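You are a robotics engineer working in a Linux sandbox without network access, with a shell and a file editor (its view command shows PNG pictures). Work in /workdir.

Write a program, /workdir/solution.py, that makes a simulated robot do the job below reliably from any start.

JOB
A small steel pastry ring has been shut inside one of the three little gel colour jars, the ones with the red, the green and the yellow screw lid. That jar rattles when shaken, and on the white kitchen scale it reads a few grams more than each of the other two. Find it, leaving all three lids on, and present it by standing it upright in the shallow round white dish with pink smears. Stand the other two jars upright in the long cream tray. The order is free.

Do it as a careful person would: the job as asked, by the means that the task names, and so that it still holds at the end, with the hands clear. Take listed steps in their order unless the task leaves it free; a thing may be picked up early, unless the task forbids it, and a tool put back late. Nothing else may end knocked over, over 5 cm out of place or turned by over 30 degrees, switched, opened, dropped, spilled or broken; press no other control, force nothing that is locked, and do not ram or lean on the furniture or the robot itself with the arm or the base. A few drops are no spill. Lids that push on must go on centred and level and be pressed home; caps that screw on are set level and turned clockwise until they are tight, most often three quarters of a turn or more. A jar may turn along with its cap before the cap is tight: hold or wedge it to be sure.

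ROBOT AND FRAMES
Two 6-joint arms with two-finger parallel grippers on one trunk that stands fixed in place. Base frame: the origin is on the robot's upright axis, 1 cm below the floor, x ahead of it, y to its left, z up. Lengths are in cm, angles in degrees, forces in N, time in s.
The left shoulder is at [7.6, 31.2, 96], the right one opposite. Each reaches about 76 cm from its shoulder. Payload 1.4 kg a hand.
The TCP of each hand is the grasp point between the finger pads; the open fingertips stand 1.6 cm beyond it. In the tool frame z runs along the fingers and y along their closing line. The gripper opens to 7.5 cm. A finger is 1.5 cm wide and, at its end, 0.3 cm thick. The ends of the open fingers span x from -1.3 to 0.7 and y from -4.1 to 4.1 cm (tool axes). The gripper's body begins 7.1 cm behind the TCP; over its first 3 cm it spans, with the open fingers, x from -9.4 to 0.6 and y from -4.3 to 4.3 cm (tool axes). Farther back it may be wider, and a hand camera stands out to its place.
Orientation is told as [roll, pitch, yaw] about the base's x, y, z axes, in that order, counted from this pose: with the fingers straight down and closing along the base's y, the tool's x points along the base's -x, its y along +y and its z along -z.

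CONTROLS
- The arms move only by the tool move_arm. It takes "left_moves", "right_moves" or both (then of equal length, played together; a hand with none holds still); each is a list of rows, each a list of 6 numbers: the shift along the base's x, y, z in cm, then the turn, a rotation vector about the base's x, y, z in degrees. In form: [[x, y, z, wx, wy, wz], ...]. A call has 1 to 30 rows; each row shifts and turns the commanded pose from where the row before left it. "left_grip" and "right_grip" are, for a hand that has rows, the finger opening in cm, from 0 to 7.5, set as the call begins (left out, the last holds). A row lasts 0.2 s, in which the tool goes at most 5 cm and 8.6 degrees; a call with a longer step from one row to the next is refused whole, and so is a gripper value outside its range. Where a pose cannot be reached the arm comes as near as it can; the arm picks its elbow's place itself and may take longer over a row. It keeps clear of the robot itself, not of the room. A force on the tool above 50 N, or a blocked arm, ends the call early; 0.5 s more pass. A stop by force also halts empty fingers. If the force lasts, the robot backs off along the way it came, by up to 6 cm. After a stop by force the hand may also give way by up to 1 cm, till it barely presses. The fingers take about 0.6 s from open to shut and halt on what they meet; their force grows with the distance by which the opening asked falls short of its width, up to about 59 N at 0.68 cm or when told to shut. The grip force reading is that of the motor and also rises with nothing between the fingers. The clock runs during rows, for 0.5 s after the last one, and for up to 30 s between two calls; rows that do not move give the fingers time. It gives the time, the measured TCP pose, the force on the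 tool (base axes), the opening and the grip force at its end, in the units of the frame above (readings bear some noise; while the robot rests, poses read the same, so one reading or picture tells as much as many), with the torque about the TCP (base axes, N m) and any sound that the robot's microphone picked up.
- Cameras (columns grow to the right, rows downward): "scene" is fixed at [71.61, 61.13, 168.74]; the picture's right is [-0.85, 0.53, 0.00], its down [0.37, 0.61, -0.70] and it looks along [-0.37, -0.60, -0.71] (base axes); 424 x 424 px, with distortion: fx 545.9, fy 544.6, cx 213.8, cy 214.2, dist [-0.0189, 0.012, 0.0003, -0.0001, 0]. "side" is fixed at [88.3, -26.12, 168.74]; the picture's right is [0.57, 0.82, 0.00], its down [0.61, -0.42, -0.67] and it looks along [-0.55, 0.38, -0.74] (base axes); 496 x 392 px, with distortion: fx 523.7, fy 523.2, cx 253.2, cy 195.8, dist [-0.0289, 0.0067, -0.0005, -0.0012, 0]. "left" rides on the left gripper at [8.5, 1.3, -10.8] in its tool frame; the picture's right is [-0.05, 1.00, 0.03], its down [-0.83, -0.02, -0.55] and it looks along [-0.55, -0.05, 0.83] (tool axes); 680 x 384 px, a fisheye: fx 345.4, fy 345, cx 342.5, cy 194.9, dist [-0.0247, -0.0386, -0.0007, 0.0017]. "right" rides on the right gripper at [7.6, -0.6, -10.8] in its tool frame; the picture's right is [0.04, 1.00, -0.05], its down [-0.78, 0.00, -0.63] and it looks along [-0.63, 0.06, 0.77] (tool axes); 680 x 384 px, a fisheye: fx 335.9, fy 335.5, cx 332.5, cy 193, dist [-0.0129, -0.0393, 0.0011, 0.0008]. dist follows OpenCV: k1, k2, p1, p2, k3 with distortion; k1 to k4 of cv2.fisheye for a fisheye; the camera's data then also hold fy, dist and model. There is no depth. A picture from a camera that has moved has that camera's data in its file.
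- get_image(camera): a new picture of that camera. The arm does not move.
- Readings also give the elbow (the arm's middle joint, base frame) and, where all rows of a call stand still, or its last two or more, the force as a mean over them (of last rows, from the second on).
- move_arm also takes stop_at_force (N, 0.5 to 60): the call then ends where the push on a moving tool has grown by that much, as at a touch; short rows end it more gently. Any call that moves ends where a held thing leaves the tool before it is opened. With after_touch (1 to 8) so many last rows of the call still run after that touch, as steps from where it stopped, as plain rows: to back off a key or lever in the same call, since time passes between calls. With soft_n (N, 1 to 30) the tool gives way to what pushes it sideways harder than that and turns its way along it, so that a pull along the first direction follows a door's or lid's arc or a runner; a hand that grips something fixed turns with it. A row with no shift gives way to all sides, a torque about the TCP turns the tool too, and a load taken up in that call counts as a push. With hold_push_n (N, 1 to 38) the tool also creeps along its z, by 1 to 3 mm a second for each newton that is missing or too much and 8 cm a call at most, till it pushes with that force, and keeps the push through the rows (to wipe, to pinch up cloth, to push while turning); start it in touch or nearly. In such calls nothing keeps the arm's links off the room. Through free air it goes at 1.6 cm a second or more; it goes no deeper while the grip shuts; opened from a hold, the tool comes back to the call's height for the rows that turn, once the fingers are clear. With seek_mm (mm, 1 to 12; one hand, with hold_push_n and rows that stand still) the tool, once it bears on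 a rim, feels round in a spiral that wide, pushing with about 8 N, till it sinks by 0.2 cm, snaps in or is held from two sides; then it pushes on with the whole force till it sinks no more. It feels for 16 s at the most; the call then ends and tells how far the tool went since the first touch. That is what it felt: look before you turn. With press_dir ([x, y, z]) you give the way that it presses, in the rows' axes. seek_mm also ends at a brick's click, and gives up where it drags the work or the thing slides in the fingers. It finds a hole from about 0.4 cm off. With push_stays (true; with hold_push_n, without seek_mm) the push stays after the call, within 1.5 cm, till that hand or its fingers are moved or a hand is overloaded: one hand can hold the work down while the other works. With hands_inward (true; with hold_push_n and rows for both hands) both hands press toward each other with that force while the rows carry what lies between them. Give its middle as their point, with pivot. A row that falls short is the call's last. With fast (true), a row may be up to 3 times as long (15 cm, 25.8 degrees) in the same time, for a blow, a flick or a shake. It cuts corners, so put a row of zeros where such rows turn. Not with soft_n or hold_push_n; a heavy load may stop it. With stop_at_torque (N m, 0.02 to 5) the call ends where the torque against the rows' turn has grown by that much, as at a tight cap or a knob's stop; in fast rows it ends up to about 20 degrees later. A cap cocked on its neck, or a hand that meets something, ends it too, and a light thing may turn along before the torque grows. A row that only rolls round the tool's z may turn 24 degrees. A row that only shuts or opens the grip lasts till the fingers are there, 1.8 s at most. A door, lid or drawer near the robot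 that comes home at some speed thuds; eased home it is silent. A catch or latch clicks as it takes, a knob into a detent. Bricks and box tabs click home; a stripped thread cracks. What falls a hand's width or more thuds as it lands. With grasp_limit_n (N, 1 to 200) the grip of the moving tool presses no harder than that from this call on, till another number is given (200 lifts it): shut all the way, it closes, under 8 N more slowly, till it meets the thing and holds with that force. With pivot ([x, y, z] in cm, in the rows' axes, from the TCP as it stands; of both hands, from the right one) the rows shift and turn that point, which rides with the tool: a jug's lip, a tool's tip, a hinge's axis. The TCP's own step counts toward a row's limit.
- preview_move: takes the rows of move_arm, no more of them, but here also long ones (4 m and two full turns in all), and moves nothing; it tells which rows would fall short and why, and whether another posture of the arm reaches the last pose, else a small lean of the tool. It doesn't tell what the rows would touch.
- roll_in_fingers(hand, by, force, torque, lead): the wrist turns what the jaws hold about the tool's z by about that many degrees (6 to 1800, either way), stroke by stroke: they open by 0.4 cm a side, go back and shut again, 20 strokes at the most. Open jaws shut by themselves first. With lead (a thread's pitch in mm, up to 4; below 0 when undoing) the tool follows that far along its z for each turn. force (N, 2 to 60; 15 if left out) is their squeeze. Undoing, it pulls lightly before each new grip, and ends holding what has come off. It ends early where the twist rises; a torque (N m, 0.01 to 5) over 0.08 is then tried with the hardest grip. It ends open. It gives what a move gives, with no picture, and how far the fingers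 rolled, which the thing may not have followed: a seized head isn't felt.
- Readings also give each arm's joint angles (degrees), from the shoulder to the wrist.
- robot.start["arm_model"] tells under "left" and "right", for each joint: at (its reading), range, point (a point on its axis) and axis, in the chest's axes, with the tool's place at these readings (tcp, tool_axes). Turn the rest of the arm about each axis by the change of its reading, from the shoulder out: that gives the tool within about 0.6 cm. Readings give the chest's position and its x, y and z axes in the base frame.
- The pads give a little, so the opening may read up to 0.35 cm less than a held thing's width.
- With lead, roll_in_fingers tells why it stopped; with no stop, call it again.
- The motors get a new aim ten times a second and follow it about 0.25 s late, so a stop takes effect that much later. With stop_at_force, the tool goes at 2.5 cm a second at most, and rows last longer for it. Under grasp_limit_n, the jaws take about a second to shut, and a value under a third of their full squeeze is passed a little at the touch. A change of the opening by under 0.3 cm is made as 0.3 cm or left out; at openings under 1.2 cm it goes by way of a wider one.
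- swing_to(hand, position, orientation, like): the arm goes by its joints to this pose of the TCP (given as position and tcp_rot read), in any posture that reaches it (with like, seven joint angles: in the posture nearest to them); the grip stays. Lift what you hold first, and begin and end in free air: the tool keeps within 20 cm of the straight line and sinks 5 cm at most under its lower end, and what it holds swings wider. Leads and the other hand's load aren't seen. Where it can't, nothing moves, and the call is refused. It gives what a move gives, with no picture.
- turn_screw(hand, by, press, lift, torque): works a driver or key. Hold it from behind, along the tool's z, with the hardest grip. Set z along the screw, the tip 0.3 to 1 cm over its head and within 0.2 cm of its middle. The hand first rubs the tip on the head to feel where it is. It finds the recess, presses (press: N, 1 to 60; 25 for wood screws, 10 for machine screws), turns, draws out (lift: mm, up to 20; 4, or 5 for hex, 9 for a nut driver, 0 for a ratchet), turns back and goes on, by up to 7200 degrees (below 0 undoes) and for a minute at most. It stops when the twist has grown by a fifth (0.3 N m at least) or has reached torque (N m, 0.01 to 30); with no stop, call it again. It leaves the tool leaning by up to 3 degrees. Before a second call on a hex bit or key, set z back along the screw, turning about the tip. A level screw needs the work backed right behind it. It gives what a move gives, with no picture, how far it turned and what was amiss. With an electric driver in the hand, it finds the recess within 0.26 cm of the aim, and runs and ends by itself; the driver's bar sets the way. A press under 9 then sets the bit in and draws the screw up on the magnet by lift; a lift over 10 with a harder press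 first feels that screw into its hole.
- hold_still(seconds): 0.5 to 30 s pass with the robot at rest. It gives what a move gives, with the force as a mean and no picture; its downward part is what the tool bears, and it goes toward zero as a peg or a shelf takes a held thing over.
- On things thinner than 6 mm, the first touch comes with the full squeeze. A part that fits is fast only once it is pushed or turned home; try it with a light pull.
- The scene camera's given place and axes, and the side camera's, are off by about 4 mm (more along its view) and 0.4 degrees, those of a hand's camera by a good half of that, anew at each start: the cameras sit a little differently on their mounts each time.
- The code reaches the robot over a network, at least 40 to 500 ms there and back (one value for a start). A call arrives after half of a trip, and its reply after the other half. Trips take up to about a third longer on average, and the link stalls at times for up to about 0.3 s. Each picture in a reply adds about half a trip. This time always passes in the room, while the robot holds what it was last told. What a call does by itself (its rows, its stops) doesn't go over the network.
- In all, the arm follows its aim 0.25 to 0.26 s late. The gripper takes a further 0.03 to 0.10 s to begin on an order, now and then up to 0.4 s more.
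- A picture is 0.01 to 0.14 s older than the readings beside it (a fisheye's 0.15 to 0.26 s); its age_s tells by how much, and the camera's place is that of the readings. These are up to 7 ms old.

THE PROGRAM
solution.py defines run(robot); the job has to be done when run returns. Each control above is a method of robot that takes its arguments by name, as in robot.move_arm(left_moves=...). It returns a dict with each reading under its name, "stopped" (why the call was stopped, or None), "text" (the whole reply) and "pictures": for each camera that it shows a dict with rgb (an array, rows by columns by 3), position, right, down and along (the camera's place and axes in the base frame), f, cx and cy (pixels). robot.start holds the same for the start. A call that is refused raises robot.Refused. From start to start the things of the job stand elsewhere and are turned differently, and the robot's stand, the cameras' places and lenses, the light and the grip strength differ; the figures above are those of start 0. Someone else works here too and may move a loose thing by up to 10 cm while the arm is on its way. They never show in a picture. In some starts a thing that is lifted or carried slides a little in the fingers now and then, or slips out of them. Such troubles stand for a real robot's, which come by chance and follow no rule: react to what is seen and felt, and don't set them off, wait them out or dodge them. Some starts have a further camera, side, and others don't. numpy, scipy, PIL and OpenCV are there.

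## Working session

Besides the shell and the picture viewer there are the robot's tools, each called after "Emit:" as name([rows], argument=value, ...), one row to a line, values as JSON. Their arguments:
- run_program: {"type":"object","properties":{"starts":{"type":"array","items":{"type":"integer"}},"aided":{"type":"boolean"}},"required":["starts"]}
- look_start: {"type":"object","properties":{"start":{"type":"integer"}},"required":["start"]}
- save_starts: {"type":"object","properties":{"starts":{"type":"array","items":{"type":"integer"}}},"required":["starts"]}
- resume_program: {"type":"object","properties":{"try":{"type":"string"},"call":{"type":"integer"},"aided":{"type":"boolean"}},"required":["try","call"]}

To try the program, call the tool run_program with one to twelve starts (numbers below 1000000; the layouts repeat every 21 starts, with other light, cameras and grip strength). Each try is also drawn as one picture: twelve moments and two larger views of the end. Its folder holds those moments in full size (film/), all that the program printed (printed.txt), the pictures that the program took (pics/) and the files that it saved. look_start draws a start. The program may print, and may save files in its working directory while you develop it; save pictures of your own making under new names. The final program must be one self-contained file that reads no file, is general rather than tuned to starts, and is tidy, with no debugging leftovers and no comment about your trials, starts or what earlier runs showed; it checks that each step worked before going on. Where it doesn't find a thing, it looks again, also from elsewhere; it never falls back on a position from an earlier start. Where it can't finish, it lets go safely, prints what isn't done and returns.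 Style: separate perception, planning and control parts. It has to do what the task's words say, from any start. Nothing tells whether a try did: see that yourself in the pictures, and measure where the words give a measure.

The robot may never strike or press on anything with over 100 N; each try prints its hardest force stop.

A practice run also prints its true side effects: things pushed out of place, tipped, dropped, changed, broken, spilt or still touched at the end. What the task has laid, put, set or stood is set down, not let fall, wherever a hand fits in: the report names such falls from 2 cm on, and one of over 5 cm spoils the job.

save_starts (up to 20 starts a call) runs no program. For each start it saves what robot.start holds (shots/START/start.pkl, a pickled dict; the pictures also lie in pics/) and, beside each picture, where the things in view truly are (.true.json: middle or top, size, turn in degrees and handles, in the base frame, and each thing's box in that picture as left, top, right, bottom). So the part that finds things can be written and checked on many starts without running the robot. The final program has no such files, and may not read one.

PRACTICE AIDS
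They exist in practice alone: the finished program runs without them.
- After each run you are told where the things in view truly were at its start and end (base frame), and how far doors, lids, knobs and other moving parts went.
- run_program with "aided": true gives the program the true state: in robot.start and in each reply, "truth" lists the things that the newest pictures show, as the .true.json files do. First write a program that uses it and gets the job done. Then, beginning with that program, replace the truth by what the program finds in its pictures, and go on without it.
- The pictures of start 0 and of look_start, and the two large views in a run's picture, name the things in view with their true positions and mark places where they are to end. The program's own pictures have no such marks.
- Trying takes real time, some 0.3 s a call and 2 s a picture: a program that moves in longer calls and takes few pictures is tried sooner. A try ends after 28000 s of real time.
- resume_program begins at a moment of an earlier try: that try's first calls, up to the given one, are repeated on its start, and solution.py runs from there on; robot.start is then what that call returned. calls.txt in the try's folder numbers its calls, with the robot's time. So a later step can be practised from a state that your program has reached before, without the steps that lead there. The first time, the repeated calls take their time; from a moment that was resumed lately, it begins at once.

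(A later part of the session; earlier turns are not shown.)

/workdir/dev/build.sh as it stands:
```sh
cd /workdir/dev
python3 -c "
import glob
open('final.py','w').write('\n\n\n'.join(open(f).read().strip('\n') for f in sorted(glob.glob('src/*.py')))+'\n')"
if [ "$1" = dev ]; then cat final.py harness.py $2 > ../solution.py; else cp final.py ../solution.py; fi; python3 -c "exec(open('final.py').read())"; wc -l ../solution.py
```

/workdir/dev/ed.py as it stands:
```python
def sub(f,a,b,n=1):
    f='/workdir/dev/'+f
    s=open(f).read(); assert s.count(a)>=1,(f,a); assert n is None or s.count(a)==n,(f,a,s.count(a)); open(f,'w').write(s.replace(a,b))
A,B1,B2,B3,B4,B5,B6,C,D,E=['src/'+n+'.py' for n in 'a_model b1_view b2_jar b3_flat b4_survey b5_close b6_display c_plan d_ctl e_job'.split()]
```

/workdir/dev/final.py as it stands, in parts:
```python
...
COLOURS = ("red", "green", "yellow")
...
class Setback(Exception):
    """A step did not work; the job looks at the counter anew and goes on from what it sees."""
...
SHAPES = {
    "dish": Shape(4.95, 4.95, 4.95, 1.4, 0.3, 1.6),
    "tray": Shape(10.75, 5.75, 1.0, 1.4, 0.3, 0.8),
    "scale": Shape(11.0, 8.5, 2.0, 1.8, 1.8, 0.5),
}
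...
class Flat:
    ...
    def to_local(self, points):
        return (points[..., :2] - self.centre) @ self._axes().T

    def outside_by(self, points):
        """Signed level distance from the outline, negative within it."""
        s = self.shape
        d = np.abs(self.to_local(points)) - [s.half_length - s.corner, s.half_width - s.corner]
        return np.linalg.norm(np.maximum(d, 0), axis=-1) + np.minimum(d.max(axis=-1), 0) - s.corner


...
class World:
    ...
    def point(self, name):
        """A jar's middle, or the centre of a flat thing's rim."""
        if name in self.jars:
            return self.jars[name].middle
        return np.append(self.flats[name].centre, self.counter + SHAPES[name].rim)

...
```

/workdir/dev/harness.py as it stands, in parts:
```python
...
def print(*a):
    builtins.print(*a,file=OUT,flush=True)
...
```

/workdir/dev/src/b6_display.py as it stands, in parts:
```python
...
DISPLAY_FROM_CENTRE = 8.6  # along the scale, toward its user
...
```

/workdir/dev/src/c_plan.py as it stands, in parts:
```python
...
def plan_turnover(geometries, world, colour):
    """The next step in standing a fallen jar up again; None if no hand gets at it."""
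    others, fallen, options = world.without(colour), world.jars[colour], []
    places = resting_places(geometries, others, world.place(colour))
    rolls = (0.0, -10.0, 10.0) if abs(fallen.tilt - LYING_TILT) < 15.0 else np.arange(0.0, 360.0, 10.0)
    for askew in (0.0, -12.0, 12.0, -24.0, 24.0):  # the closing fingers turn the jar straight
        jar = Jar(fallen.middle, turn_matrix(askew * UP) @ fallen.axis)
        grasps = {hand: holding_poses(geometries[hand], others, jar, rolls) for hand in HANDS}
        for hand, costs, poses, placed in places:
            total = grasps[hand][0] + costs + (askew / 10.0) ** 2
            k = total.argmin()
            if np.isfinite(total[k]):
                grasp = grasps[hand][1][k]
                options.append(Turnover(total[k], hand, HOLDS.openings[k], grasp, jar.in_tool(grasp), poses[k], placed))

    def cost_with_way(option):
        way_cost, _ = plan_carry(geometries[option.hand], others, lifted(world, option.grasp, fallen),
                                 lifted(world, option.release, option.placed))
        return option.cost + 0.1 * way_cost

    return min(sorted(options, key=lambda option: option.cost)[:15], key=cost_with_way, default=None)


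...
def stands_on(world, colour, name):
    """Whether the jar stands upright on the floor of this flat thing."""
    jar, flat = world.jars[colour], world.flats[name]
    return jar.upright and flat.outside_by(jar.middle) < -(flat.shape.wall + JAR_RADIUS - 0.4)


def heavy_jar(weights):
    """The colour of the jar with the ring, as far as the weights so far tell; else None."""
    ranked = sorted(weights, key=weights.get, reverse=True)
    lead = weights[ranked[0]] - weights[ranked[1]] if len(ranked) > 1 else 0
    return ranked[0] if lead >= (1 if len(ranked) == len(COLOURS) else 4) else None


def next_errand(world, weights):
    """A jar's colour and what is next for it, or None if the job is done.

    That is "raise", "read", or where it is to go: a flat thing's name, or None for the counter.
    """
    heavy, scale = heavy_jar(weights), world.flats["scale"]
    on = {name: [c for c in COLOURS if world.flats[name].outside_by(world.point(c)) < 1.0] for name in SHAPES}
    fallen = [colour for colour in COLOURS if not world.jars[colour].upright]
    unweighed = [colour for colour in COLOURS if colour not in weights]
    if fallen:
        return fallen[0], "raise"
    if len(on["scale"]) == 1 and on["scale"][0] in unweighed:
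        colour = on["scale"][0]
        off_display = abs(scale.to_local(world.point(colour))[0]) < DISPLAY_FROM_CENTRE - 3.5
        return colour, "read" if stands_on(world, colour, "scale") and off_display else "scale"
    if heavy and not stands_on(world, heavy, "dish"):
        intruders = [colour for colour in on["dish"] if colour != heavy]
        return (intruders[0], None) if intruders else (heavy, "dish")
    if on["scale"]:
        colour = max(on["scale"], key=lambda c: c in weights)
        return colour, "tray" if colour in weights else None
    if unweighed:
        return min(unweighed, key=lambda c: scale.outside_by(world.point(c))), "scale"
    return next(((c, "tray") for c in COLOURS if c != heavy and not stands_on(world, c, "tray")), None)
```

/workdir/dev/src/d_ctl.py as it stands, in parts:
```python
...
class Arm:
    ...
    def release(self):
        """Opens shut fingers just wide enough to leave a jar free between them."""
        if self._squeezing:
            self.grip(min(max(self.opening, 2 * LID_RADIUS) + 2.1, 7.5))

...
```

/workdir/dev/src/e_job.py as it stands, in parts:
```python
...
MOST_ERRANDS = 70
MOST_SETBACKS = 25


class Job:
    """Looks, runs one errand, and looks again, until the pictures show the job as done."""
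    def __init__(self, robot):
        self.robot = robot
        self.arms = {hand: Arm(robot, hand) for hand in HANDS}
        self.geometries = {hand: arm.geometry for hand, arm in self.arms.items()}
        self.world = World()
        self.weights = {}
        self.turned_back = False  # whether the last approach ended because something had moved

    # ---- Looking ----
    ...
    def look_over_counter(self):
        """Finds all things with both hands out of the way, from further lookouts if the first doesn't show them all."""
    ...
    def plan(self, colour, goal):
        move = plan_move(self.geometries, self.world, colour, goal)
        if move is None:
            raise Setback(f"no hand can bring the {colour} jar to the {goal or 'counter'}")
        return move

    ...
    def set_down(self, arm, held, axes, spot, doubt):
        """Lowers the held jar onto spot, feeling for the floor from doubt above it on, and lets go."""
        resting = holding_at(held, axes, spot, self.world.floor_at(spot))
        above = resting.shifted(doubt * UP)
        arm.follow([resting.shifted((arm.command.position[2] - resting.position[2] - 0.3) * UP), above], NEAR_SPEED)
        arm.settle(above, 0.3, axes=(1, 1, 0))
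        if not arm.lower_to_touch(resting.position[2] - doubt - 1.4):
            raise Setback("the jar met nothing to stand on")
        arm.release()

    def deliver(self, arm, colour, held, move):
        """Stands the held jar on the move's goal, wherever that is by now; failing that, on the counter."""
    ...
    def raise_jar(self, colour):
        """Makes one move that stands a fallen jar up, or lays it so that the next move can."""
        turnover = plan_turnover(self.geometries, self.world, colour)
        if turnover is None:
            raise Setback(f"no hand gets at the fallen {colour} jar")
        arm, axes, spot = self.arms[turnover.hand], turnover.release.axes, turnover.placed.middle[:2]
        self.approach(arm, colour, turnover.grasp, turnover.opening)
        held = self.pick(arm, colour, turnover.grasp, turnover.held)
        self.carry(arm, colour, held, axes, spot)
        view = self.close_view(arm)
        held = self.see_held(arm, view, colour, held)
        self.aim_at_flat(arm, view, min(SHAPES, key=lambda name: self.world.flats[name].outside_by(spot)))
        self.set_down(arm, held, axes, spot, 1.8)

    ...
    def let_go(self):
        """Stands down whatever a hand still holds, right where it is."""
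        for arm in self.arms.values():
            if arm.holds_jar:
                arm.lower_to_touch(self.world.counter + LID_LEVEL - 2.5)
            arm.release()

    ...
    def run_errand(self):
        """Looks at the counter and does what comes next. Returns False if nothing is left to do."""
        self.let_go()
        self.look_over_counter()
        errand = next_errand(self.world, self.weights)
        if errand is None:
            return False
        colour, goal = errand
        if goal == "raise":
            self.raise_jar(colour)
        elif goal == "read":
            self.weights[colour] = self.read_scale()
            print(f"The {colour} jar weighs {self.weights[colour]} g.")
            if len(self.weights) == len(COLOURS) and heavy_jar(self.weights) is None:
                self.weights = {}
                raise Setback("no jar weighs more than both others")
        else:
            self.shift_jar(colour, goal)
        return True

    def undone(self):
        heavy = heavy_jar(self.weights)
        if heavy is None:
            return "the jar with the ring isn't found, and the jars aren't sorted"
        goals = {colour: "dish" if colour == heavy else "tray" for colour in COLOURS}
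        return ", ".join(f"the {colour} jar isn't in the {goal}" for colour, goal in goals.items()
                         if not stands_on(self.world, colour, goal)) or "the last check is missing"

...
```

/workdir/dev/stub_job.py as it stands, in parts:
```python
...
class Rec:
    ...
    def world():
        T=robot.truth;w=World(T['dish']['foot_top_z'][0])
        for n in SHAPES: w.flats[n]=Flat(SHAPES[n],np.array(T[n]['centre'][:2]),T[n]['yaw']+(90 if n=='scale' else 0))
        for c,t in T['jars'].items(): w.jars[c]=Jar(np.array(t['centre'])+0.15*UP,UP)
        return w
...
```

```bash
cd /workdir && ls; ls tries 2>/dev/null | tail -30; cat dev/tf.py; cat dev/harness.py; cat dev/topple.py; cat dev/summ.sh
```

```text
dev
pics
runs
shots
solution.py
start0
exec(open('/workdir/dev/lib.py').read())
W=pickle.load(open('worlds.pkl','rb'));run,st,w=[x for x in W if x[0].endswith('15')][0]
G={h:ArmGeometry(st,h) for h in HANDS};o=w.without('red')
for x in (66,67,68,69,70,71,72,73):
    row=[]
    for az in range(0,360,20):
        best=np.inf
        for askew in (0,-12,12,-24,24):
            j=Jar(np.array([x,-6.7,w.counter+1.65]),axis_at(94.,float(az+askew)))
            best=min(best,(holding_poses(G['right'],o,j,(0.,-10.,10.))[0]+HOLDS.costs).min()+(askew/10)**2)
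        row.append(best)
    print(x,' '.join('%3.0f'%b for b in row))


# ---------------- DEV HARNESS ----------------
import pickle,builtins,traceback,sys,time
OUT=open('out.txt','w')
def print(*a):
    builtins.print(*a,file=OUT,flush=True)
LOG=[]
class Rec:
    def __init__(s,robot):
        s.robot=robot;s.start=dict(robot.start);s.Refused=robot.Refused;s.last=robot.start;s.truth={};s.note(robot.start,'start')
        if int(robot.start['pictures']['scene']['f']*10)%2: s.start['pictures']={c:p for c,p in s.start['pictures'].items() if c!='side'}
        print('cams',list(s.start['pictures']))
    def tag(s):
        f=sys._getframe();n=[]
        while f:
            if isinstance(f.f_locals.get('self'),Job) and f.f_code.co_name not in('run','run_errand','view','close_view','<dictcomp>'): n.append(f.f_code.co_name)
            f=f.f_back
        return '/'.join(n[::-1])
    def note(s,r,tag):
        LOG.append((tag,r));js=[]
        for t in r.get('truth',[]):
            if 'centre' in t and t['name'] in('mixing dish','pot tray','kitchen scale'):
                n=t['name'].split()[1]
                if n in s.truth and np.linalg.norm(np.subtract(s.truth[n]['centre'],t['centre']))>0.25: print('  !MOVED',n,s.truth[n]['centre'],t['centre'],tag,s.last['t'],s.last['left_position'],s.last['right_position'])
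                s.truth[n]=t
            if t['name']=='gel color jar' and t['centre'] not in [j['centre'] for j in js]: js.append(t)
        if len(js)==3:
            for c,t in zip(('red','yellow','green'),js):
                o=s.truth.get(c)
                near=min(np.linalg.norm(np.subtract(t['centre'],s.last[h+'_position']))+(9 if s.last[h+'_opening']>4 else 0) for h in HANDS)
                if o and near>4.5 and np.linalg.norm(np.subtract(o['centre'],t['centre']))>0.45: print('  !JAR',c,o['centre'],t['centre'],t['tilt'],tag,s.last['t'],s.last['left_position'],s.last['right_position'])
                s.truth[c]=t
    def move_arm(s,**kw):
        r=s.last=s.robot.move_arm(**kw);s.note(r,s.tag())
        x=[l for l in r['text'].split('\n') if not l.startswith(('t:','left_','right_','chest','left joints allow','right joints allow','taken'))]
        if x: print('  !TEXT',r['t'],s.tag(),x)
        return r
    def get_image(s,camera):
        r=s.robot.get_image(camera=camera);s.note(r,s.tag());return r
def wrap(cls,name,after):
    f=getattr(cls,name)
    def g(self,*a,**k):
        r=f(self,*a,**k)
        try: after(self,r,*a)
        except Exception as e: print('dbg',name,repr(e))
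        return r
    setattr(cls,name,g)
def errs(j):
    T=j.robot.truth
    if not T: return ''
    D=np.array([j.world.place(n)-T[n]['centre'][:2] for n in THINGS]);m=np.median(D,axis=0)
    return 'dz %.1f common %s rel %s tilts %s bare %d'%(j.world.counter-T['dish']['foot_top_z'][0],m.round(1),np.linalg.norm(D-m,axis=1).round(1),[(round(j.world.jars[c].tilt),T[c]['tilt']) for c in COLOURS if T[c]['tilt']>3 or j.world.jars[c].tilt>3],len(j.world.bare))
wrap(Job,'look_over_counter',lambda j,r:print(j.robot.last['t'],'#%d survey'%len(LOG),errs(j)))
wrap(Job,'watch',lambda j,r,a,c:(r[1] or len(r[0])<3+len(c)) and print('   #%d watch unseen'%len(LOG),[n for n in (*c,*SHAPES) if n not in r[0]],'moved',r[1],errs(j) if r[1] else ''))
wrap(Job,'plan',lambda j,m,c,g,*a:print('  plan',c,g,m.hand,m.goal,m.spot.round(1),'cost %.1f pitch %.0f'%(m.cost,np.degrees(np.arccos(-m.axes[2,2])))))
wrap(Job,'aim_at_jar',lambda j,r,a,*k:print('   #%d aim'%len(LOG),r if r is None else round(r,2),a.geometry.offset.round(1)))
wrap(Job,'aim_at_flat',lambda j,r,a,*k:print('   #%d aimflat'%len(LOG),r is not None,a.geometry.offset.round(1)))
wrap(Job,'see_held',lambda j,r,a,v,c,h:print('   hang',(r.middle-h.middle).round(1),'unseen' if r is h else '',a.opening,*(('foot %.1f'%(j.robot.truth[c]['foot_top_z'][0]-j.robot.truth['dish']['foot_top_z'][0]),'tilt',j.robot.truth[c]['tilt']) if j.robot.truth else ())))
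_pt=plan_turnover
def desc(g,p):
    az=azimuth_of(np.cross(p.axes[:,1],UP));return 'sw %.0f p %.0f yz %.2f'%((az-g.azimuth(p.position)+180)%360-180,np.degrees(np.arctan2(p.axes[:,2]@heading(az),-p.axes[2,2])),p.axes[2,1])
def plan_turnover(G,w,c,*a):
    o=_pt(G,w,c,*a);j=w.jars[c]
    print('  TURN',c,j.middle.round(1),w.flat_under(j.middle),'tilt %.0f az %.0f'%(j.tilt,azimuth_of(j.axis)),*(('cost %.1f'%o.cost,o.opening,o.hand,desc(G[o.hand],o.grasp),'->',desc(G[o.hand],o.release),'UP' if o.placed.upright else 'lie',o.placed.middle[:2].round(1),w.flat_under(o.placed.middle)) if o else ('None',)))
    return o
def touched(a,r,low):
    T=a.robot.truth
    if T:
        c=min(COLOURS,key=lambda c:np.linalg.norm(T[c]['centre']-a.pose.position));n=min(SHAPES,key=lambda n:np.linalg.norm(np.subtract(T[c]['centre'],T[n]['centre'])))
        f=Flat(SHAPES[n],np.array(T[n]['centre'][:2]),T[n]['yaw']+(90 if n=='scale' else 0))
        print('   touch',r,'%.1f'%(a.pose.position[2]-low-2.5),c,T[c]['centre'][:2],n,f.to_local(np.array(T[c]['centre'])).round(1),'foot %.1f'%(T[c]['foot_top_z'][0]-T['dish']['foot_top_z'][0]),'tilt',T[c]['tilt'],a.opening)
wrap(Arm,'lower_to_touch',touched)
def run(robot):
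    t0=time.time()
    try: Job(Rec(robot)).run()
    except Exception: print('!CRASH',traceback.format_exc())
    finally:
        print('real time %.0f calls %d'%(time.time()-t0,len(LOG)))
        for tag,r in LOG:
            for p in r['pictures'].values(): p['rgb']=cv2.imencode('.png',p['rgb'])[1]
        pickle.dump(LOG,open('log.pkl','wb'))
# practice: lay jars down on purpose, then let the program stand them up
def topple(j,rng):
    w=j.world
    for n in range(200):
        c=COLOURS[rng.integers(3)];m=plan_move(j.geometries,w,c,None)
        if m is None: continue
        arm=j.arms[m.hand];g=arm.geometry;o=w.without(c)
        a,b=[(j.home[c],w.place('scale')),(w.place('scale'),w.place('tray')),(j.home[c],w.place('dish')),(j.home[c],w.place('tray'))][rng.choice([0,0,0,1,2,3])]
        p=a+(b-a)*rng.random()+rng.normal(0,1.5,2)
        if p[0]<43: continue
        grasp=Pose(w.jars[c].lid,m.axes);held=w.jars[c].in_tool(grasp)
        axes=turn_matrix(rng.uniform(-100,100)*UP)@turn_matrix(58*heading(rng.uniform(0,360)))@m.axes
        end=holding_at(held,axes,p,w.floor_at(p)+0.3)
        if min(np.linalg.norm(p-o.place(k)) for k in o.jars)<7: continue
        if not g.reaches(end,1.2) or hand_room(g,o,end,OPENING)<1.2: continue
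        if plan_carry(g,o,lifted(w,grasp,w.jars[c]),holding_at(held,axes,p,w.counter+CARRY_HEIGHT))[0]>60: continue
        print('TOPPLE',c,p.round(1))
        j.approach(arm,c,grasp);held=j.pick(arm,c,grasp,held);j.carry(arm,c,held,axes,p);j.set_down(arm,held,axes,p,1.8)
        return
def jobrun(j):
    rng=np.random.default_rng(int(j.robot.start['pictures']['scene']['f']*100));n=0;sb=0
    for k in range(16):
        try:
            j.let_go();j.look_over_counter()
            if not hasattr(j,'home'): j.home={c:j.world.place(c) for c in COLOURS}
            f=[c for c in COLOURS if not j.world.jars[c].upright]
            if f: j.raise_jar(f[0])
            elif n==3: break
            else: n+=1;topple(j,rng)
        except Setback as e:
            print('Setback',e);sb+=1
            if sb>3: break
Job.run=jobrun
for d in /workdir/runs/$1_*; do echo "== $(basename $d) $(head -1 $d/out.txt | tr -d "'[],") | $(grep weighs $d/out.txt | awk '{printf "%s %s ",$2,$5}') moves $(grep -c touch $d/out.txt) | $(tail -1 $d/out.txt)"; grep -E '!|Setback|Not done|aim None|aimflat False|touch False|TURN|Error|moved \[.[a-z]' $d/out.txt | cut -c1-230 | head -${2:-14}; done
```

```bash
cd /workdir && ls runs | tail -30; ls runs/020_start567897 runs/020_start567897/film; head -50 runs/020_start567897/calls.txt; head -8 runs/020_start567897/printed.txt
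```

```text
018_start48
018_start49
018_start50
018_start51
018_start52
018_start53
019_start1020
019_start1021
019_start1022
019_start1023
019_start1024
019_start1025
019_start1026
019_start1027
019_start1028
019_start1029
019_start1032
019_start1036
020_start123467
020_start20434
020_start234558
020_start31418
020_start345670
020_start456782
020_start47821
020_start567897
020_start58301
020_start678912
020_start69075
020_start789131
runs/020_start567897:
calls.txt
film
film.png
pics
printed.txt
solution.py

runs/020_start567897/film:
00_0s.png
01_16s.png
02_39s.png
03_51s.png
04_74s.png
05_102s.png
06_139s.png
07_167s.png
08_195s.png
09_223s.png
10_259s.png
11_281s.png
1 1.6 s move_arm
2 3.6 s move_arm
3 5.4 s move_arm
4 7.4 s move_arm
5 7.9 s get_image
6 8.6 s get_image
7 9.3 s get_image
8 10.1 s get_image
9 15.8 s move_arm
10 19.3 s move_arm
11 19.7 s get_image
12 20.4 s get_image
13 21.1 s get_image
14 24.5 s get_image
15 27.2 s move_arm
16 27.6 s get_image
17 29.1 s move_arm
18 30.8 s move_arm
19 31.2 s get_image
20 32.7 s move_arm
21 33.8 s move_arm
22 34.9 s move_arm
23 37.1 s move_arm
24 39.0 s move_arm
25 39.5 s get_image
26 40.2 s get_image
27 40.9 s get_image
28 41.7 s get_image
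29 45.6 s move_arm
30 48.4 s move_arm
31 50.0 s move_arm
32 51.5 s move_arm
33 55.0 s move_arm
34 55.4 s get_image
35 56.1 s get_image
36 56.8 s get_image
37 57.5 s get_image
38 64.5 s get_image
39 65.2 s get_image
40 65.8 s get_image
41 66.5 s get_image
42 74.3 s get_image
43 74.9 s get_image
44 75.7 s get_image
45 76.3 s get_image
46 83.6 s get_image
47 84.3 s get_image
48 85.0 s get_image
49 85.7 s get_image
50 93.3 s get_image
Setback: the right arm stopped short (stopped in row 3 (right hand): the held thing left the tool; the commanded pose is now the measured one).
Setback: no hand gets at the fallen red jar.
Setback: no hand gets at the fallen red jar.
Setback: no hand gets at the fallen red jar.
Setback: no hand gets at the fallen red jar.
Setback: no hand gets at the fallen red jar.
Setback: no hand gets at the fallen red jar.
Setback: no hand gets at the fallen red jar.
```

View /workdir/runs/020_start567897/film.png

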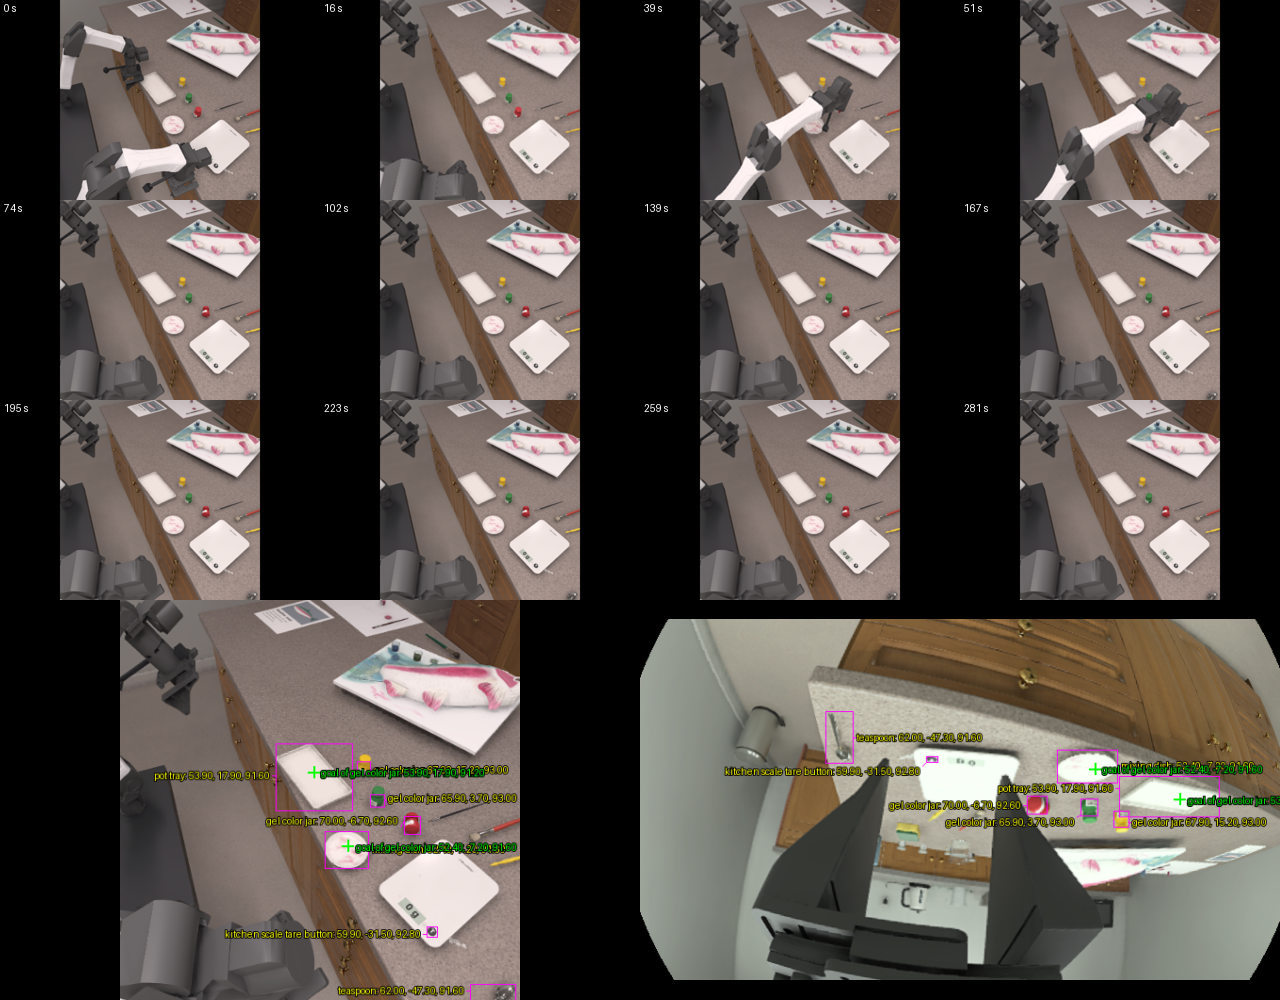

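```bash
cd /workdir/dev && cat > e7.py <<'EOF'
exec(open('ed.py').read())
sub(C,"for askew in (0.0, -12.0, 12.0, -24.0, 24.0):  # the closing fingers turn the jar straight",
      "for askew in np.arange(-36.0, 37.0, 12.0):  # the closing fingers turn the jar straight")
EOF
python3 e7.py; sed -i 's/for askew in (0,-12,12,-24,24)/for askew in (0,-12,12,-24,24,-36,36)/' tf.py; sh build.sh dev; python3 tf.py; awk 'length>120{print FILENAME": "FNR}' src/*.py
```

```text
1719 ../solution.py
66   4   2   3   8   9   5   2   8   8   3   1   2   8   9   5   2   8   8
67   8   4   3  12  15   8   2   8  15   6   3   2  12  12   8   2   8  14
68   8   5   4  16  14   9   6  11   9   7   5   3  14  14  11   5  11  14
69   7   9   7  18  27  11  16  21  17   7   8   6  17  27  11  16  21  19
70  11   9  10  18  30  19  22  23  38  11  10   7  18  30  19  22  23  32
71  13  18  17  21  41  29  29  33 inf  23  20  10  30  41  29  29  34 inf
72  23  18  29  31  42  31  31  35  39  23  17  24  30  42  31  31  35  36
73  39  33  39  46 inf inf inf inf inf inf inf inf inf inf inf inf inf  46
```

```bash
cd /workdir/dev && cat > e8.py <<'EOF'
exec(open('ed.py').read())
s=open('src/c_plan.py').read()
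k=s.index('def next_errand')
s=s[:k]+'''def errands(world, weights):
    """What can be done now, the most urgent first: each a jar's colour and what is next for it.

    That is "raise", "read", or where it is to go: a flat thing's name, or None for the counter.
    """
    heavy, scale = heavy_jar(weights), world.flats["scale"]
    on = {name: [c for c in COLOURS if world.flats[name].outside_by(world.point(c)) < 1.0] for name in SHAPES}
    unweighed = sorted(set(COLOURS) - set(weights), key=lambda c: scale.outside_by(world.point(c)))
    light = sorted(set(weights) - {heavy}, key=lambda c: scale.outside_by(world.point(c)))
    yield from ((colour, "raise") for colour in COLOURS if not world.jars[colour].upright)
    if len(on["scale"]) == 1 and on["scale"][0] in unweighed:
        colour = on["scale"][0]
        off_display = abs(scale.to_local(world.point(colour))[0]) < DISPLAY_FROM_CENTRE - 3.5
        yield colour, "read" if stands_on(world, colour, "scale") and off_display else "scale"
    if heavy and not stands_on(world, heavy, "dish"):
        intruders = [colour for colour in on["dish"] if colour != heavy]
        yield (intruders[0], None) if intruders else (heavy, "dish")
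    yield from ((colour, "tray") for colour in light if colour in on["scale"])
    yield from ((colour, None) for colour in unweighed if colour in on["scale"])
    yield from ((colour, "scale") for colour in unweighed if not on["scale"])
    yield from ((colour, "tray") for colour in light if not stands_on(world, colour, "tray"))
'''
open('src/c_plan.py','w').write(s)
sub(E,'''MOST_SETBACKS = 25
''','''MOST_SETBACKS = 25
MOST_VAIN_PLANS = 4
''')
sub(E,'''        self.weights = {}
        self.turned_back''','''        self.weights = {}
        self.vain_plans = dict.fromkeys(COLOURS, 0)  # how often no way to move a jar was found since one was moved
        self.turned_back''')
sub(E,'''        if move is None:
            raise Setback(f"no hand can bring''','''        if move is None:
            self.vain_plans[colour] += 1
            raise Setback(f"no hand can bring''')
sub(E,'''        if turnover is None:
''','''        if turnover is None:
            self.vain_plans[colour] += 1
''')
sub(E,'''            raise Setback("the jar met nothing to stand on")
        arm.release()
''','''            raise Setback("the jar met nothing to stand on")
        arm.release()
        self.vain_plans = dict.fromkeys(COLOURS, 0)
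''')
sub(E,'''Returns False if nothing is left to do."""''','''Returns False if nothing more can be done."""''')
sub(E,'''        errand = next_errand(self.world, self.weights)
        if errand is None:
            return False
        colour, goal = errand
''','''        possible = [(c, goal) for c, goal in errands(self.world, self.weights) if self.vain_plans[c] < MOST_VAIN_PLANS]
        if not possible:
            return False
        colour, goal = possible[0]
''')
s=open('src/e_job.py').read()
k=s.index('    def undone(self):')
s=s[:k]+'''    def run_errands(self):
        """Returns True once nothing more can be done, or False if too much goes wrong before."""
        setbacks = 0
        for _ in range(MOST_ERRANDS):
            try:
                if not self.run_errand():
                    return True
            except Setback as setback:
                print(f"Setback: {setback}.")
                setbacks += 1
                if setbacks == MOST_SETBACKS:
                    break
        return False

    def undone(self):
        """What the newest look at the counter shows as not done."""
        heavy = heavy_jar(self.weights)
        if heavy is None:
            return ["the jar with the ring isn't found, and the jars aren't sorted"]
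        goals = {colour: "dish" if colour == heavy else "tray" for colour in COLOURS}
        return [f"the {c} jar isn't in the {goal}" for c, goal in goals.items() if not stands_on(self.world, c, goal)]

    def run(self):
        if self.run_errands():
            undone = self.undone()
        else:
            with suppress(Setback):
                self.let_go()
                self.look_over_counter()
            undone = self.undone() or ["the last check is missing"]
        if undone:
            print(f"Not done: {', '.join(undone)}.")
        else:
            print(f"Done: the {heavy_jar(self.weights)} jar stands in the dish, the other two in the tray.")


def run(robot):
    Job(robot).run()
'''
open('src/e_job.py','w').write(s)
EOF
python3 e8.py; sh build.sh dev; awk 'length>120{print FILENAME": "FNR}' src/*.py; cat src/b4_survey.py src/b5_close.py
```

```text
1731 ../solution.py
# ---- All pictures together ----

def pose_doubts(camera):
    """How far off a camera's given pose may be: its turn about three axes and its shift along them."""
    return np.repeat([2.5, 0.6] if camera in HANDS else [0.35, 0.4], 3)


def agreeing_groups(views, sightings):
    """For each sighting, the best one from each camera that agrees with it; the group with the most support first."""
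    places, covariances = [], []
    for sighting in sightings:
        view, (turn, shift) = views[sighting.camera], pose_doubts(sighting.camera)[[0, 3]]
        places.append(sighting.place(view))
        lever = places[-1] - view.pivot
        covariances.append(view.pose.axes @ sighting.covariance @ view.pose.axes.T
                           + sight_line_covariance(lever, shift + np.radians(turn) * np.linalg.norm(lever), shift))
    groups = []
    for seed, place, covariance in zip(sightings, places, covariances):
        near = [s for s, p, c in zip(sightings, places, covariances)
                if (p - place) @ np.linalg.solve(c + covariance, p - place) < 11.0]
        group = {s.camera: s for s in [*sorted(near, key=lambda s: s.quality), seed]}
        groups.append(sorted(group.values(), key=lambda s: -s.quality))
    return sorted(groups, key=support, reverse=True)


def support(group):
    return sum(sighting.quality ** 4 for sighting in group)


def adjust(views, groups, levels, known):
    """Fits the things' places, the counter's height and the cameras' errors to all sightings at once.

    levels gives each thing's height over the counter and its doubt. Things that have stayed where the
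    known world has them keep the result in line with it.
    """
    cameras, names = list(views), list(groups)
    doubts = np.array([pose_doubts(camera) for camera in cameras])
    anchors = [(k, known.place(name)) for k, name in enumerate(names) if known.has(name)]
    terms = [(k, s, np.linalg.inv(np.linalg.cholesky(s.covariance)))
             for k, name in enumerate(names) for s in groups[name]]
    level, level_doubt = np.array([levels[name] for name in names]).T

    def unpack(x):
        return x[:doubts.size].reshape(-1, 6), x[doubts.size:-1].reshape(-1, 3), x[-1]

    def softened(misses, limit):
        return misses / (1 + (misses / limit) ** 2) ** 0.35

    def residuals(x):
        errors, places, counter = unpack(x)
        poses = {camera: views[camera].corrected(e[:3], e[3:]).pose for camera, e in zip(cameras, errors)}
        seen = [softened(weight @ ((places[k] - poses[s.camera].position) @ poses[s.camera].axes - s.point), 2.0)
                for k, s, weight in terms]
        kept = [np.tanh(places[k, :2] - place) for k, place in anchors]
        return np.concatenate([(errors / doubts).ravel(), *seen, *kept, (places[:, 2] - counter - level) / level_doubt,
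                               [(counter - known.counter) / 0.4 if known.counter else 0.0]])

    first = np.array([np.median([s.place(views[s.camera]) for s in groups[name]], axis=0) for name in names])
    guess = np.concatenate([np.zeros(doubts.size), first.ravel(), [np.median(first[:, 2] - level)]])
    errors, places, counter = unpack(optimize.least_squares(residuals, guess, ftol=1e-4, max_nfev=25).x)
    aligned = {camera: views[camera].corrected(e[:3], e[3:]) for camera, e in zip(cameras, errors)}
    return aligned, dict(zip(names, places)), counter


def choose_flats(views, counter):
    """The best supported sightings of dish, tray and scale that don't claim the same patch of the counter."""
    sightings = {name: [s for view in views.values() for s in sight_flats(view, name, counter)] for name in SHAPES}
    options = [(name, group) for name in SHAPES for group in agreeing_groups(views, sightings[name])]
    flats, groups = {}, {}
    for name, group in sorted(options, key=lambda option: -support(option[1])):
        view = views[group[0].camera]
        yaw = (azimuth_of(view.pose.axes @ group[0].direction) + 90.0) % 180.0 - 90.0
        flat = Flat(SHAPES[name], group[0].place(view)[:2], yaw)
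        apart = all(min(flat.outside_by(other.centre), other.outside_by(flat.centre)) > 1.0 for other in flats.values())
        if name not in flats and apart and support(group) > 0.5:
            flats[name], groups[name] = flat, group
    return flats, groups


def bare_points(views, area, counter):
    """Points in an area of the counter around which at least one view shows nothing but counter."""
    (x0, y0), (x1, y1) = area.min(axis=0), area.max(axis=0)
    points = np.array([(x, y) for x in np.arange(x0, x1 + 2.0, 2.0) for y in np.arange(y0, y1 + 2.0, 2.0)
                       if cv2.pointPolygonTest(area, (float(x), float(y)), True) > -1.5])
    disc = np.concatenate([radius * heading(np.arange(0.0, 360.0, 6.0)) for radius in (0.8, 1.6, 2.4)])
    patches = np.column_stack([points, np.full(len(points), counter)])[:, None] + disc
    plain = [(view.sample(view.open_to_counter, patches).min(axis=1) > 0.5)
             & (np.ptp(view.sample(view.whiteness, patches), axis=1) < 0.45) for view in views.values()]
    return points[np.any(plain, axis=0)]


@dataclass(frozen=True)
class Survey:
    """The world as some views show it, the views with their poses corrected, and the sightings of each thing."""
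    world: World
    views: dict
    groups: dict

    def misfit(self, name, point):
        misses = [(point - s.place(self.views[s.camera])) @ self.views[s.camera].pose.axes for s in self.groups[name]]
        return sum(min(miss @ np.linalg.solve(s.covariance + 0.1 * np.eye(3), miss), 30.0) * s.quality ** 2
                   for s, miss in zip(self.groups[name], misses))

    def shows_moved(self, name, known):
        """Whether the thing is clearly no longer where the known world has it."""
        old, new = known.point(name), self.world.point(name)
        return np.linalg.norm((new - old)[:2]) > 1.5 and self.misfit(name, old) > self.misfit(name, new) + 8.0


def choose_jars(views, colours, counter):
    """The best supported sightings of each jar at about the counter's height; the jars tell it if it isn't known."""
    sightings = {colour: [s for view in views.values() for s in sight_jars(view, colour)] for colour in colours}
    if counter is None and any(sightings.values()):
        best = [s for found in sightings.values() if found for s in agreeing_groups(views, found)[0]]
        counter = np.median([s.place(views[s.camera])[2] for s in best]) - JAR_HEIGHT / 2
    groups = {}
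    for colour, found in sightings.items():
        level = [s for s in found
                 if abs(s.place(views[s.camera])[2] - counter - 3.0) < 2.5 + 0.1 * np.linalg.norm(s.point)]
        options = agreeing_groups(views, level)
        if options and support(options[0]) > 0.5:
            groups[colour] = options[0]
    return groups


def survey(views, known, colours):
    """Finds the jars of these colours and the flat things in the views. What isn't found is left out."""
    groups = choose_jars(views, colours, known.counter)
    if not groups:
        return Survey(World(known.counter), views, groups)
    aligned, places, counter = adjust(views, groups, {colour: (JAR_HEIGHT / 2 + 0.3, 0.8) for colour in groups}, known)
    flats, flat_groups = choose_flats(aligned, counter)
    axes, levels = {}, {name: (SHAPES[name].rim, 0.15) for name in flats}
    for colour, group in groups.items():
        standing = [s.quality > 0.9 and (views[s.camera].pose.axes @ s.direction)[2] > 0.9 for s in group]
        looks = [(aligned[s.camera], places[colour]) for s in group]
        axis = axes[colour] = fit_axis(looks, colour, sum(standing) >= min(len(group), 2))
        level = World(flats=flats).step_at(places[colour]) - Jar(np.zeros(3), axis).lowest
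        levels[colour] = level, 0.25 if len(group) > 1 else 0.8
        if axis is not UP:
            groups[colour] = [fit_jar(view, colour, Jar(middle, axis)) for view, middle in looks]
    groups.update(flat_groups)
    aligned, places, counter = adjust(views, groups, levels, known)
    jars = {colour: Jar(places[colour], axis) for colour, axis in axes.items()}
    flats = {name: replace(flat, centre=places[name][:2]) for name, flat in flats.items()}
    area = cv2.convexHull(np.array([*known.area, *(place[:2] for place in places.values())], np.float32))[:, 0]
    return Survey(World(counter, jars, flats, area, bare_points(aligned, area, counter)), aligned, groups)


# ---- Close looks with a working hand ----

def blend(view, sighting, expected, doubt):
    """The likeliest place of a thing, given a sighting and a place where it is expected with this doubt."""
    covariance = view.pose.axes @ sighting.covariance @ view.pose.axes.T + doubt ** 2 * np.eye(3)
    return expected + doubt ** 2 * np.linalg.solve(covariance, sighting.place(view) - expected)


def spot_jar(view, colour, expected, doubt):
    """The jar as a hand's camera sees it near where it is expected, or None."""
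    sighting = fit_jar(view, colour, expected)
    if sighting.quality < 0.7 or np.linalg.norm(sighting.place(view) - expected.middle) > 2.0 + 2 * doubt:
        return None
    return Jar(blend(view, sighting, expected.middle, doubt), expected.axis)


def spot_flat(view, flat, counter):
    """The pose of a flat thing's rim as a hand's camera sees it near where it is expected, or None."""
    centre, yaws = np.append(flat.centre, counter + flat.shape.rim), flat.yaw + np.array([-4.0, 0.0, 4.0])
    guesses = [guess for lift in (-1.2, 0.0, 1.2)
               for guess in search_flat(view, flat.shape, centre + lift * UP, (3.0, 3.0), yaws)]
    sighting = max((fit_flat(view, flat.shape, guess) for guess in guesses), key=lambda s: s.quality, default=None)
    if sighting is None or sighting.quality < 0.55:
        return None
    return Pose(blend(view, sighting, centre, 1.0), turn_matrix(azimuth_of(view.pose.axes @ sighting.direction) * UP))
```

Emit:
run_program(starts=[567897], aided=true)

```text
start 567897: the program ran to its end; ended at 580 s after 394 calls; force stops 0; side effects: none; picture: runs/021_start567897/film.png
truly, at the start (base frame, cm): gel color jar middle [65.9, -5.6, 93.0], turned -99.0 degrees; pot tray top [53.9, 17.9, 91.2], turned 99.0 degrees; gel color jar middle [67.9, 15.2, 93.0], turned -77.0 degrees; gel color jar middle [65.9, 3.7, 93.0], turned -94.0 degrees; mixing dish middle [52.4, -7.2, 91.6], turned 156.0 degrees; pot tray middle [53.9, 17.9, 91.6], turned 99.0 degrees; kitchen scale tare button middle [59.9, -31.5, 92.8], slid to -0.0 (shut 0.0, open 0.2); kitchen scale middle [66.7, -23.9, 91.8], turned -75.0 degrees; teaspoon middle [62.0, -47.3, 91.6], turned 8.0 degrees; jar lid middle [67.9, 15.2, 94.9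], turned -77.0 degrees; top supply cabinet drawer middle [71.9, -18.8, 78.0], slid to 0.0 (shut 0.0, open 47.5); jar lid middle [65.9, -5.6, 94.9], turned -99.0 degrees; jar lid middle [65.9, 3.7, 94.9], turned -94.0 degrees; right island cupboard door middle [50.7, 24.1, 51.5], turned to 0.0 degrees (shut 0.0, open 108.0); second supply cabinet drawer middle [71.9, -18.8, 63.8], slid to 0.0 (shut 0.0, open 47.5); left island cupboard door middle [49.8, 52.9, 51.5], turned to 0.0 degrees (shut 0.0, open 108.0)
truly, at the end (base frame, cm): gel color jar middle [54.2, 13.4, 93.4], turned -90.0 degrees; pot tray top [53.9, 17.9, 91.2], turned 99.0 degrees; gel color jar middle [53.0, 21.9, 93.4], turned -76.0 degrees; gel color jar middle [52.4, -7.1, 93.4], turned -107.0 degrees; mixing dish middle [52.4, -7.2, 91.6], turned 156.0 degrees; jar lid middle [53.0, 21.9, 95.3], turned -76.0 degrees; kitchen scale tare button middle [59.9, -31.5, 92.8], slid to -0.0 (shut 0.0, open 0.2); pot tray middle [53.9, 17.9, 91.6], turned 99.0 degrees; jar lid middle [54.2, 13.4, 95.3], turned -90.0 degrees; jar lid middle [52.4, -7.1, 95.3], turned -107.0 degrees; teaspoon middle [62.0, -47.3, 91.6], turned 8.0 degrees; kitchen scale middle [66.7, -23.9, 91.8], turned -75.0 degrees
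truly, parts that move: kitchen scale tare button slides from 0 (shut) to 2 (open) mm: -0 at the start, -0 to -0 on the way, -0 at the end; top supply cabinet drawer slides from 0 (shut) to 475 (open) mm: 0 at the start, 0 to 0 on the way, 0 at the end; right island cupboard door turns from 0 (shut) to 108 (open) degrees: 0 at the start, 0 to 0 on the way, 0 at the end; second supply cabinet drawer slides from 0 (shut) to 475 (open) mm: 0 at the start, 0 to 0 on the way, 0 at the end; left island cupboard door turns from 0 (shut) to 108 (open) degrees: 0 at the start, 0 to 0 on the way, 0 at the end
```

```bash
cd /workdir && cat runs/021_start567897/out.txt | cut -c1-200 | head -60
```

```text
cams ['scene', 'right', 'left']
7.3 #8 survey dz -0.5 common [-0.5 -0.5] rel [0.1 0.1 0.1 0.1 0.2 0.3] tilts [] bare 94
  plan red scale right scale [ 65.9 -24.4] cost 4.4 pitch 52
   #13 aim 1.68 [-0.3 -0.8 -1.5]
  plan red scale right scale [ 65.9 -24.4] cost 5.5 pitch 56
   #15 aim 0.31 [-0.5 -0.6 -1.4]
   #18 aim 0.28 [-0.5 -0.8 -1.3]
   hang [ 0.1 -0.2 -0.1]  2.92 foot 3.9 tilt 1
   hang [0.1 0.1 0. ]  2.92 foot 3.7 tilt 3
   #32 aimflat True [-0.9 -0.5 -1.2]
   touch True 0.1 red [67.3, -23.6] scale [0.7 0.1] foot 1.8 tilt 2 2.92
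65.5 #47 survey dz -0.5 common [-0.6 -0.5] rel [0.1 0.1 0.2 0.  0.1 0.2] tilts [] bare 106
   #49 aimflat True [-0.7 -0.5 -0.7]
   #51 aimflat True [-0.8 -0.5 -0.9]
The red jar weighs 46 g.
78.0 #55 survey dz -0.5 common [-0.6 -0.5] rel [0.1 0.1 0.2 0.  0.2 0.2] tilts [] bare 106
  plan red tray right tray [54.  13.2] cost 5.4 pitch 56
   #60 aim 0.39 [-0.9 -0.8 -1.1]
  plan red tray right tray [54.  13.2] cost 5.9 pitch 58
   #62 aim 0.12 [-0.8 -0.8 -1.1]
   #65 aim 0.12 [-0.7 -0.7 -1.1]
   hang [-0.2 -0.1 -0. ]  2.92 foot 2.7 tilt 1
   hang [-0.  -0.1 -0.1]  2.92 foot 3.7 tilt 1
   #86 aimflat True [ 0.4 -0.6 -1.9]
   touch True 0.1 red [54.2, 13.4] tray [-4.5  0.4] foot 0.4 tilt 1 2.92
143.3 #98 survey dz -0.5 common [-0.5 -0.5] rel [0.1 0.1 0.1 0.1 0.2 0.3] tilts [] bare 88
  plan green scale left None [53.8  1.6] cost 16.3 pitch 56
   #103 aim 0.74 [-0.5 -0.1 -0.5]
  plan green scale left None [53.8  1.6] cost 21.8 pitch 54
   #105 aim 0.34 [-0.8 -0.3 -0.6]
   #108 aim 0.21 [-0.9 -0.2 -0.7]
   hang [-0.5 -0.1 -0.5]  2.82 foot 4.2 tilt 1
   #121 watch unseen ['tray'] moved [] 
   hang [ 0.1 -0.1 -0. ]  2.82 foot 3.7 tilt 1
   touch True 0.0 green [54.9, 1.9] dish [ 1.4 -9.3] foot 0.0 tilt 2 2.82
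203.4 #138 survey dz -0.4 common [-0.5 -0.6] rel [0.1 0.1 0.1 0.1 0.3 0.3] tilts [] bare 88
  plan green scale right scale [ 62.5 -25.4] cost 3.1 pitch 42
   #142 watch unseen ['yellow', 'tray'] moved [] 
   #143 aim 1.27 [-0.6 -1.1 -1.3]
  plan green scale right scale [ 62.5 -25.4] cost 3.1 pitch 42
   #145 aim 0.19 [-0.7 -1.1 -1.1]
   #148 aim 0.06 [-0.8 -1.  -1.1]
   hang [ 0.2 -0.1  0.1]  2.89 foot 4.1 tilt 0
   #154 watch unseen ['yellow', 'tray'] moved [] 
   hang [-0.  -0.   0.1]  2.89 foot 4.0 tilt 2
   #163 aimflat True [-1.  -0.6 -1. ]
   touch True -0.1 green [63.2, -24.8] scale [-3.6  0. ] foot 1.8 tilt 1 2.89
259.8 #176 survey dz -0.3 common [-0.6 -0.6] rel [0.2 0.  0.2 0.  0.1 0.2] tilts [] bare 107
   #178 aimflat True [-0.8 -0.6 -0.5]
   #180 aimflat True [-0.8 -0.5 -0.6]
The green jar weighs 53 g.
272.5 #184 survey dz -0.3 common [-0.6 -0.6] rel [0.2 0.  0.2 0.  0.1 0.2] tilts [] bare 107
  plan green dish right dish [51.8 -7.7] cost 2.3 pitch 42
   #189 aim 0.3 [-0.9 -0.8 -0.7]
  plan green dish right dish [51.8 -7.7] cost 2.3 pitch 42
   #191 aim 0.17 [-1.1 -0.8 -0.6]
   #194 aim 0.14 [-1.2 -0.8 -0.6]
   hang [ 0.3 -0.2 -0. ]  2.82 foot 4.1 tilt 0
   #207 watch unseen ['yellow'] moved [] 
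   hang [ 0.1  0.  -0.1]  2.82 foot 3.6 tilt 3
```

Emit:
resume_program(try="020_start567897", call=33, aided=true)

```text
start 567897: the program ran to its end; ended at 55 s after 0 calls; force stops 0; side effects: gel red tipped; picture: runs/022_start567897/film.png
truly, at the start (base frame, cm): gel color jar middle [65.9, -5.6, 93.0], turned -99.0 degrees; pot tray top [53.9, 17.9, 91.2], turned 99.0 degrees; gel color jar middle [67.9, 15.2, 93.0], turned -77.0 degrees; gel color jar middle [65.9, 3.7, 93.0], turned -94.0 degrees; mixing dish middle [52.4, -7.2, 91.6], turned 156.0 degrees; pot tray middle [53.9, 17.9, 91.6], turned 99.0 degrees; kitchen scale tare button middle [59.9, -31.5, 92.8], slid to -0.0 (shut 0.0, open 0.2); kitchen scale middle [66.7, -23.9, 91.8], turned -75.0 degrees; teaspoon middle [62.0, -47.3, 91.6], turned 8.0 degrees; jar lid middle [67.9, 15.2, 94.9], turned -77.0 degrees; top supply cabinet drawer middle [71.9, -18.8, 78.0], slid to 0.0 (shut 0.0, open 47.5); jar lid middle [65.9, -5.6, 94.9], turned -99.0 degrees; jar lid middle [65.9, 3.7, 94.9], turned -94.0 degrees; right island cupboard door middle [50.7, 24.1, 51.5], turned to 0.0 degrees (shut 0.0, open 108.0); second supply cabinet drawer middle [71.9, -18.8, 63.8], slid to 0.0 (shut 0.0, open 47.5); left island cupboard door middle [49.8, 52.9, 51.5], turned to 0.0 degrees (shut 0.0, open 108.0)
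truly, at the end (base frame, cm): gel color jar middle [70.0, -6.7, 92.6], turned -23.0 degrees; pot tray top [53.9, 17.9, 91.2], turned 99.0 degrees; gel color jar middle [67.9, 15.2, 93.0], turned -77.0 degrees; gel color jar middle [65.9, 3.7, 93.0], turned -94.0 degrees; mixing dish middle [52.4, -7.2, 91.6], turned 156.0 degrees; pot tray middle [53.9, 17.9, 91.6], turned 99.0 degrees; kitchen scale tare button middle [59.9, -31.5, 92.8], slid to -0.0 (shut 0.0, open 0.2); teaspoon middle [62.0, -47.3, 91.6], turned 8.0 degrees
truly, parts that move: kitchen scale tare button slides from 0 (shut) to 2 (open) mm: -0 at the start, -0 to -0 on the way, -0 at the end; top supply cabinet drawer slides from 0 (shut) to 475 (open) mm: 0 at the start, 0 to 0 on the way, 0 at the end; right island cupboard door turns from 0 (shut) to 108 (open) degrees: 0 at the start, 0 to 0 on the way, 0 at the end; second supply cabinet drawer slides from 0 (shut) to 475 (open) mm: 0 at the start, 0 to 0 on the way, 0 at the end; left island cupboard door turns from 0 (shut) to 108 (open) degrees: 0 at the start, 0 to 0 on the way, 0 at the end
```

```bash
cd /workdir && cat runs/022_start567897/out.txt | cut -c1-200 | head -30; grep -n "start\b" dev/src/*.py; ls shots | head -70 | tr '\n' ' '
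```

```text
!CRASH Traceback (most recent call last):
  File "solution.py", line 1725, in run
    try: Job(Rec(robot)).run()
             ~~~^^^^^^^
  File "solution.py", line 1661, in __init__
    if int(robot.start['pictures']['scene']['f']*10)%2: s.start['pictures']={c:p for c,p in s.start['pictures'].items() if c!='side'}
           ~~~~~~~~~~~~~~~~~~~~~~~^^^^^^^^^
KeyError: 'scene'

real time 0 calls 1
dev/src/c_plan.py:16:    def __init__(self, start, hand):
dev/src/c_plan.py:17:        model = start["arm_model"][hand]
dev/src/c_plan.py:18:        points = np.array(model["point"]) + start["chest position"]
dev/src/c_plan.py:26:        self.tcp_offset = np.array(model["tool_axes"]) @ (np.array(model["tcp"]) + start["chest position"] - knuckle)
dev/src/c_plan.py:28:        pose, picture = posture_in(start, hand).tool, start["pictures"][hand]
dev/src/d_ctl.py:24:        self.robot, self.hand, self.reply = robot, hand, robot.start
dev/src/d_ctl.py:25:        self.geometry = ArmGeometry(robot.start, hand)
dev/src/e_job.py:37:            views = {camera: self.view(camera) for camera in self.robot.start["pictures"]}
dev/src/e_job.py:53:        views = {camera: self.view(camera) for camera in self.robot.start["pictures"] if camera != arm.hand}
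dev/src/e_job.py:227:    # ---- From start to end ----
0 1 10 11 12 13 14 15 16 17 18 19 2 20 21 22 23 24 25 26 27 28 29 3 30 31 32 33 34 35 36 37 38 39 4 5 6 7 8 9 
```

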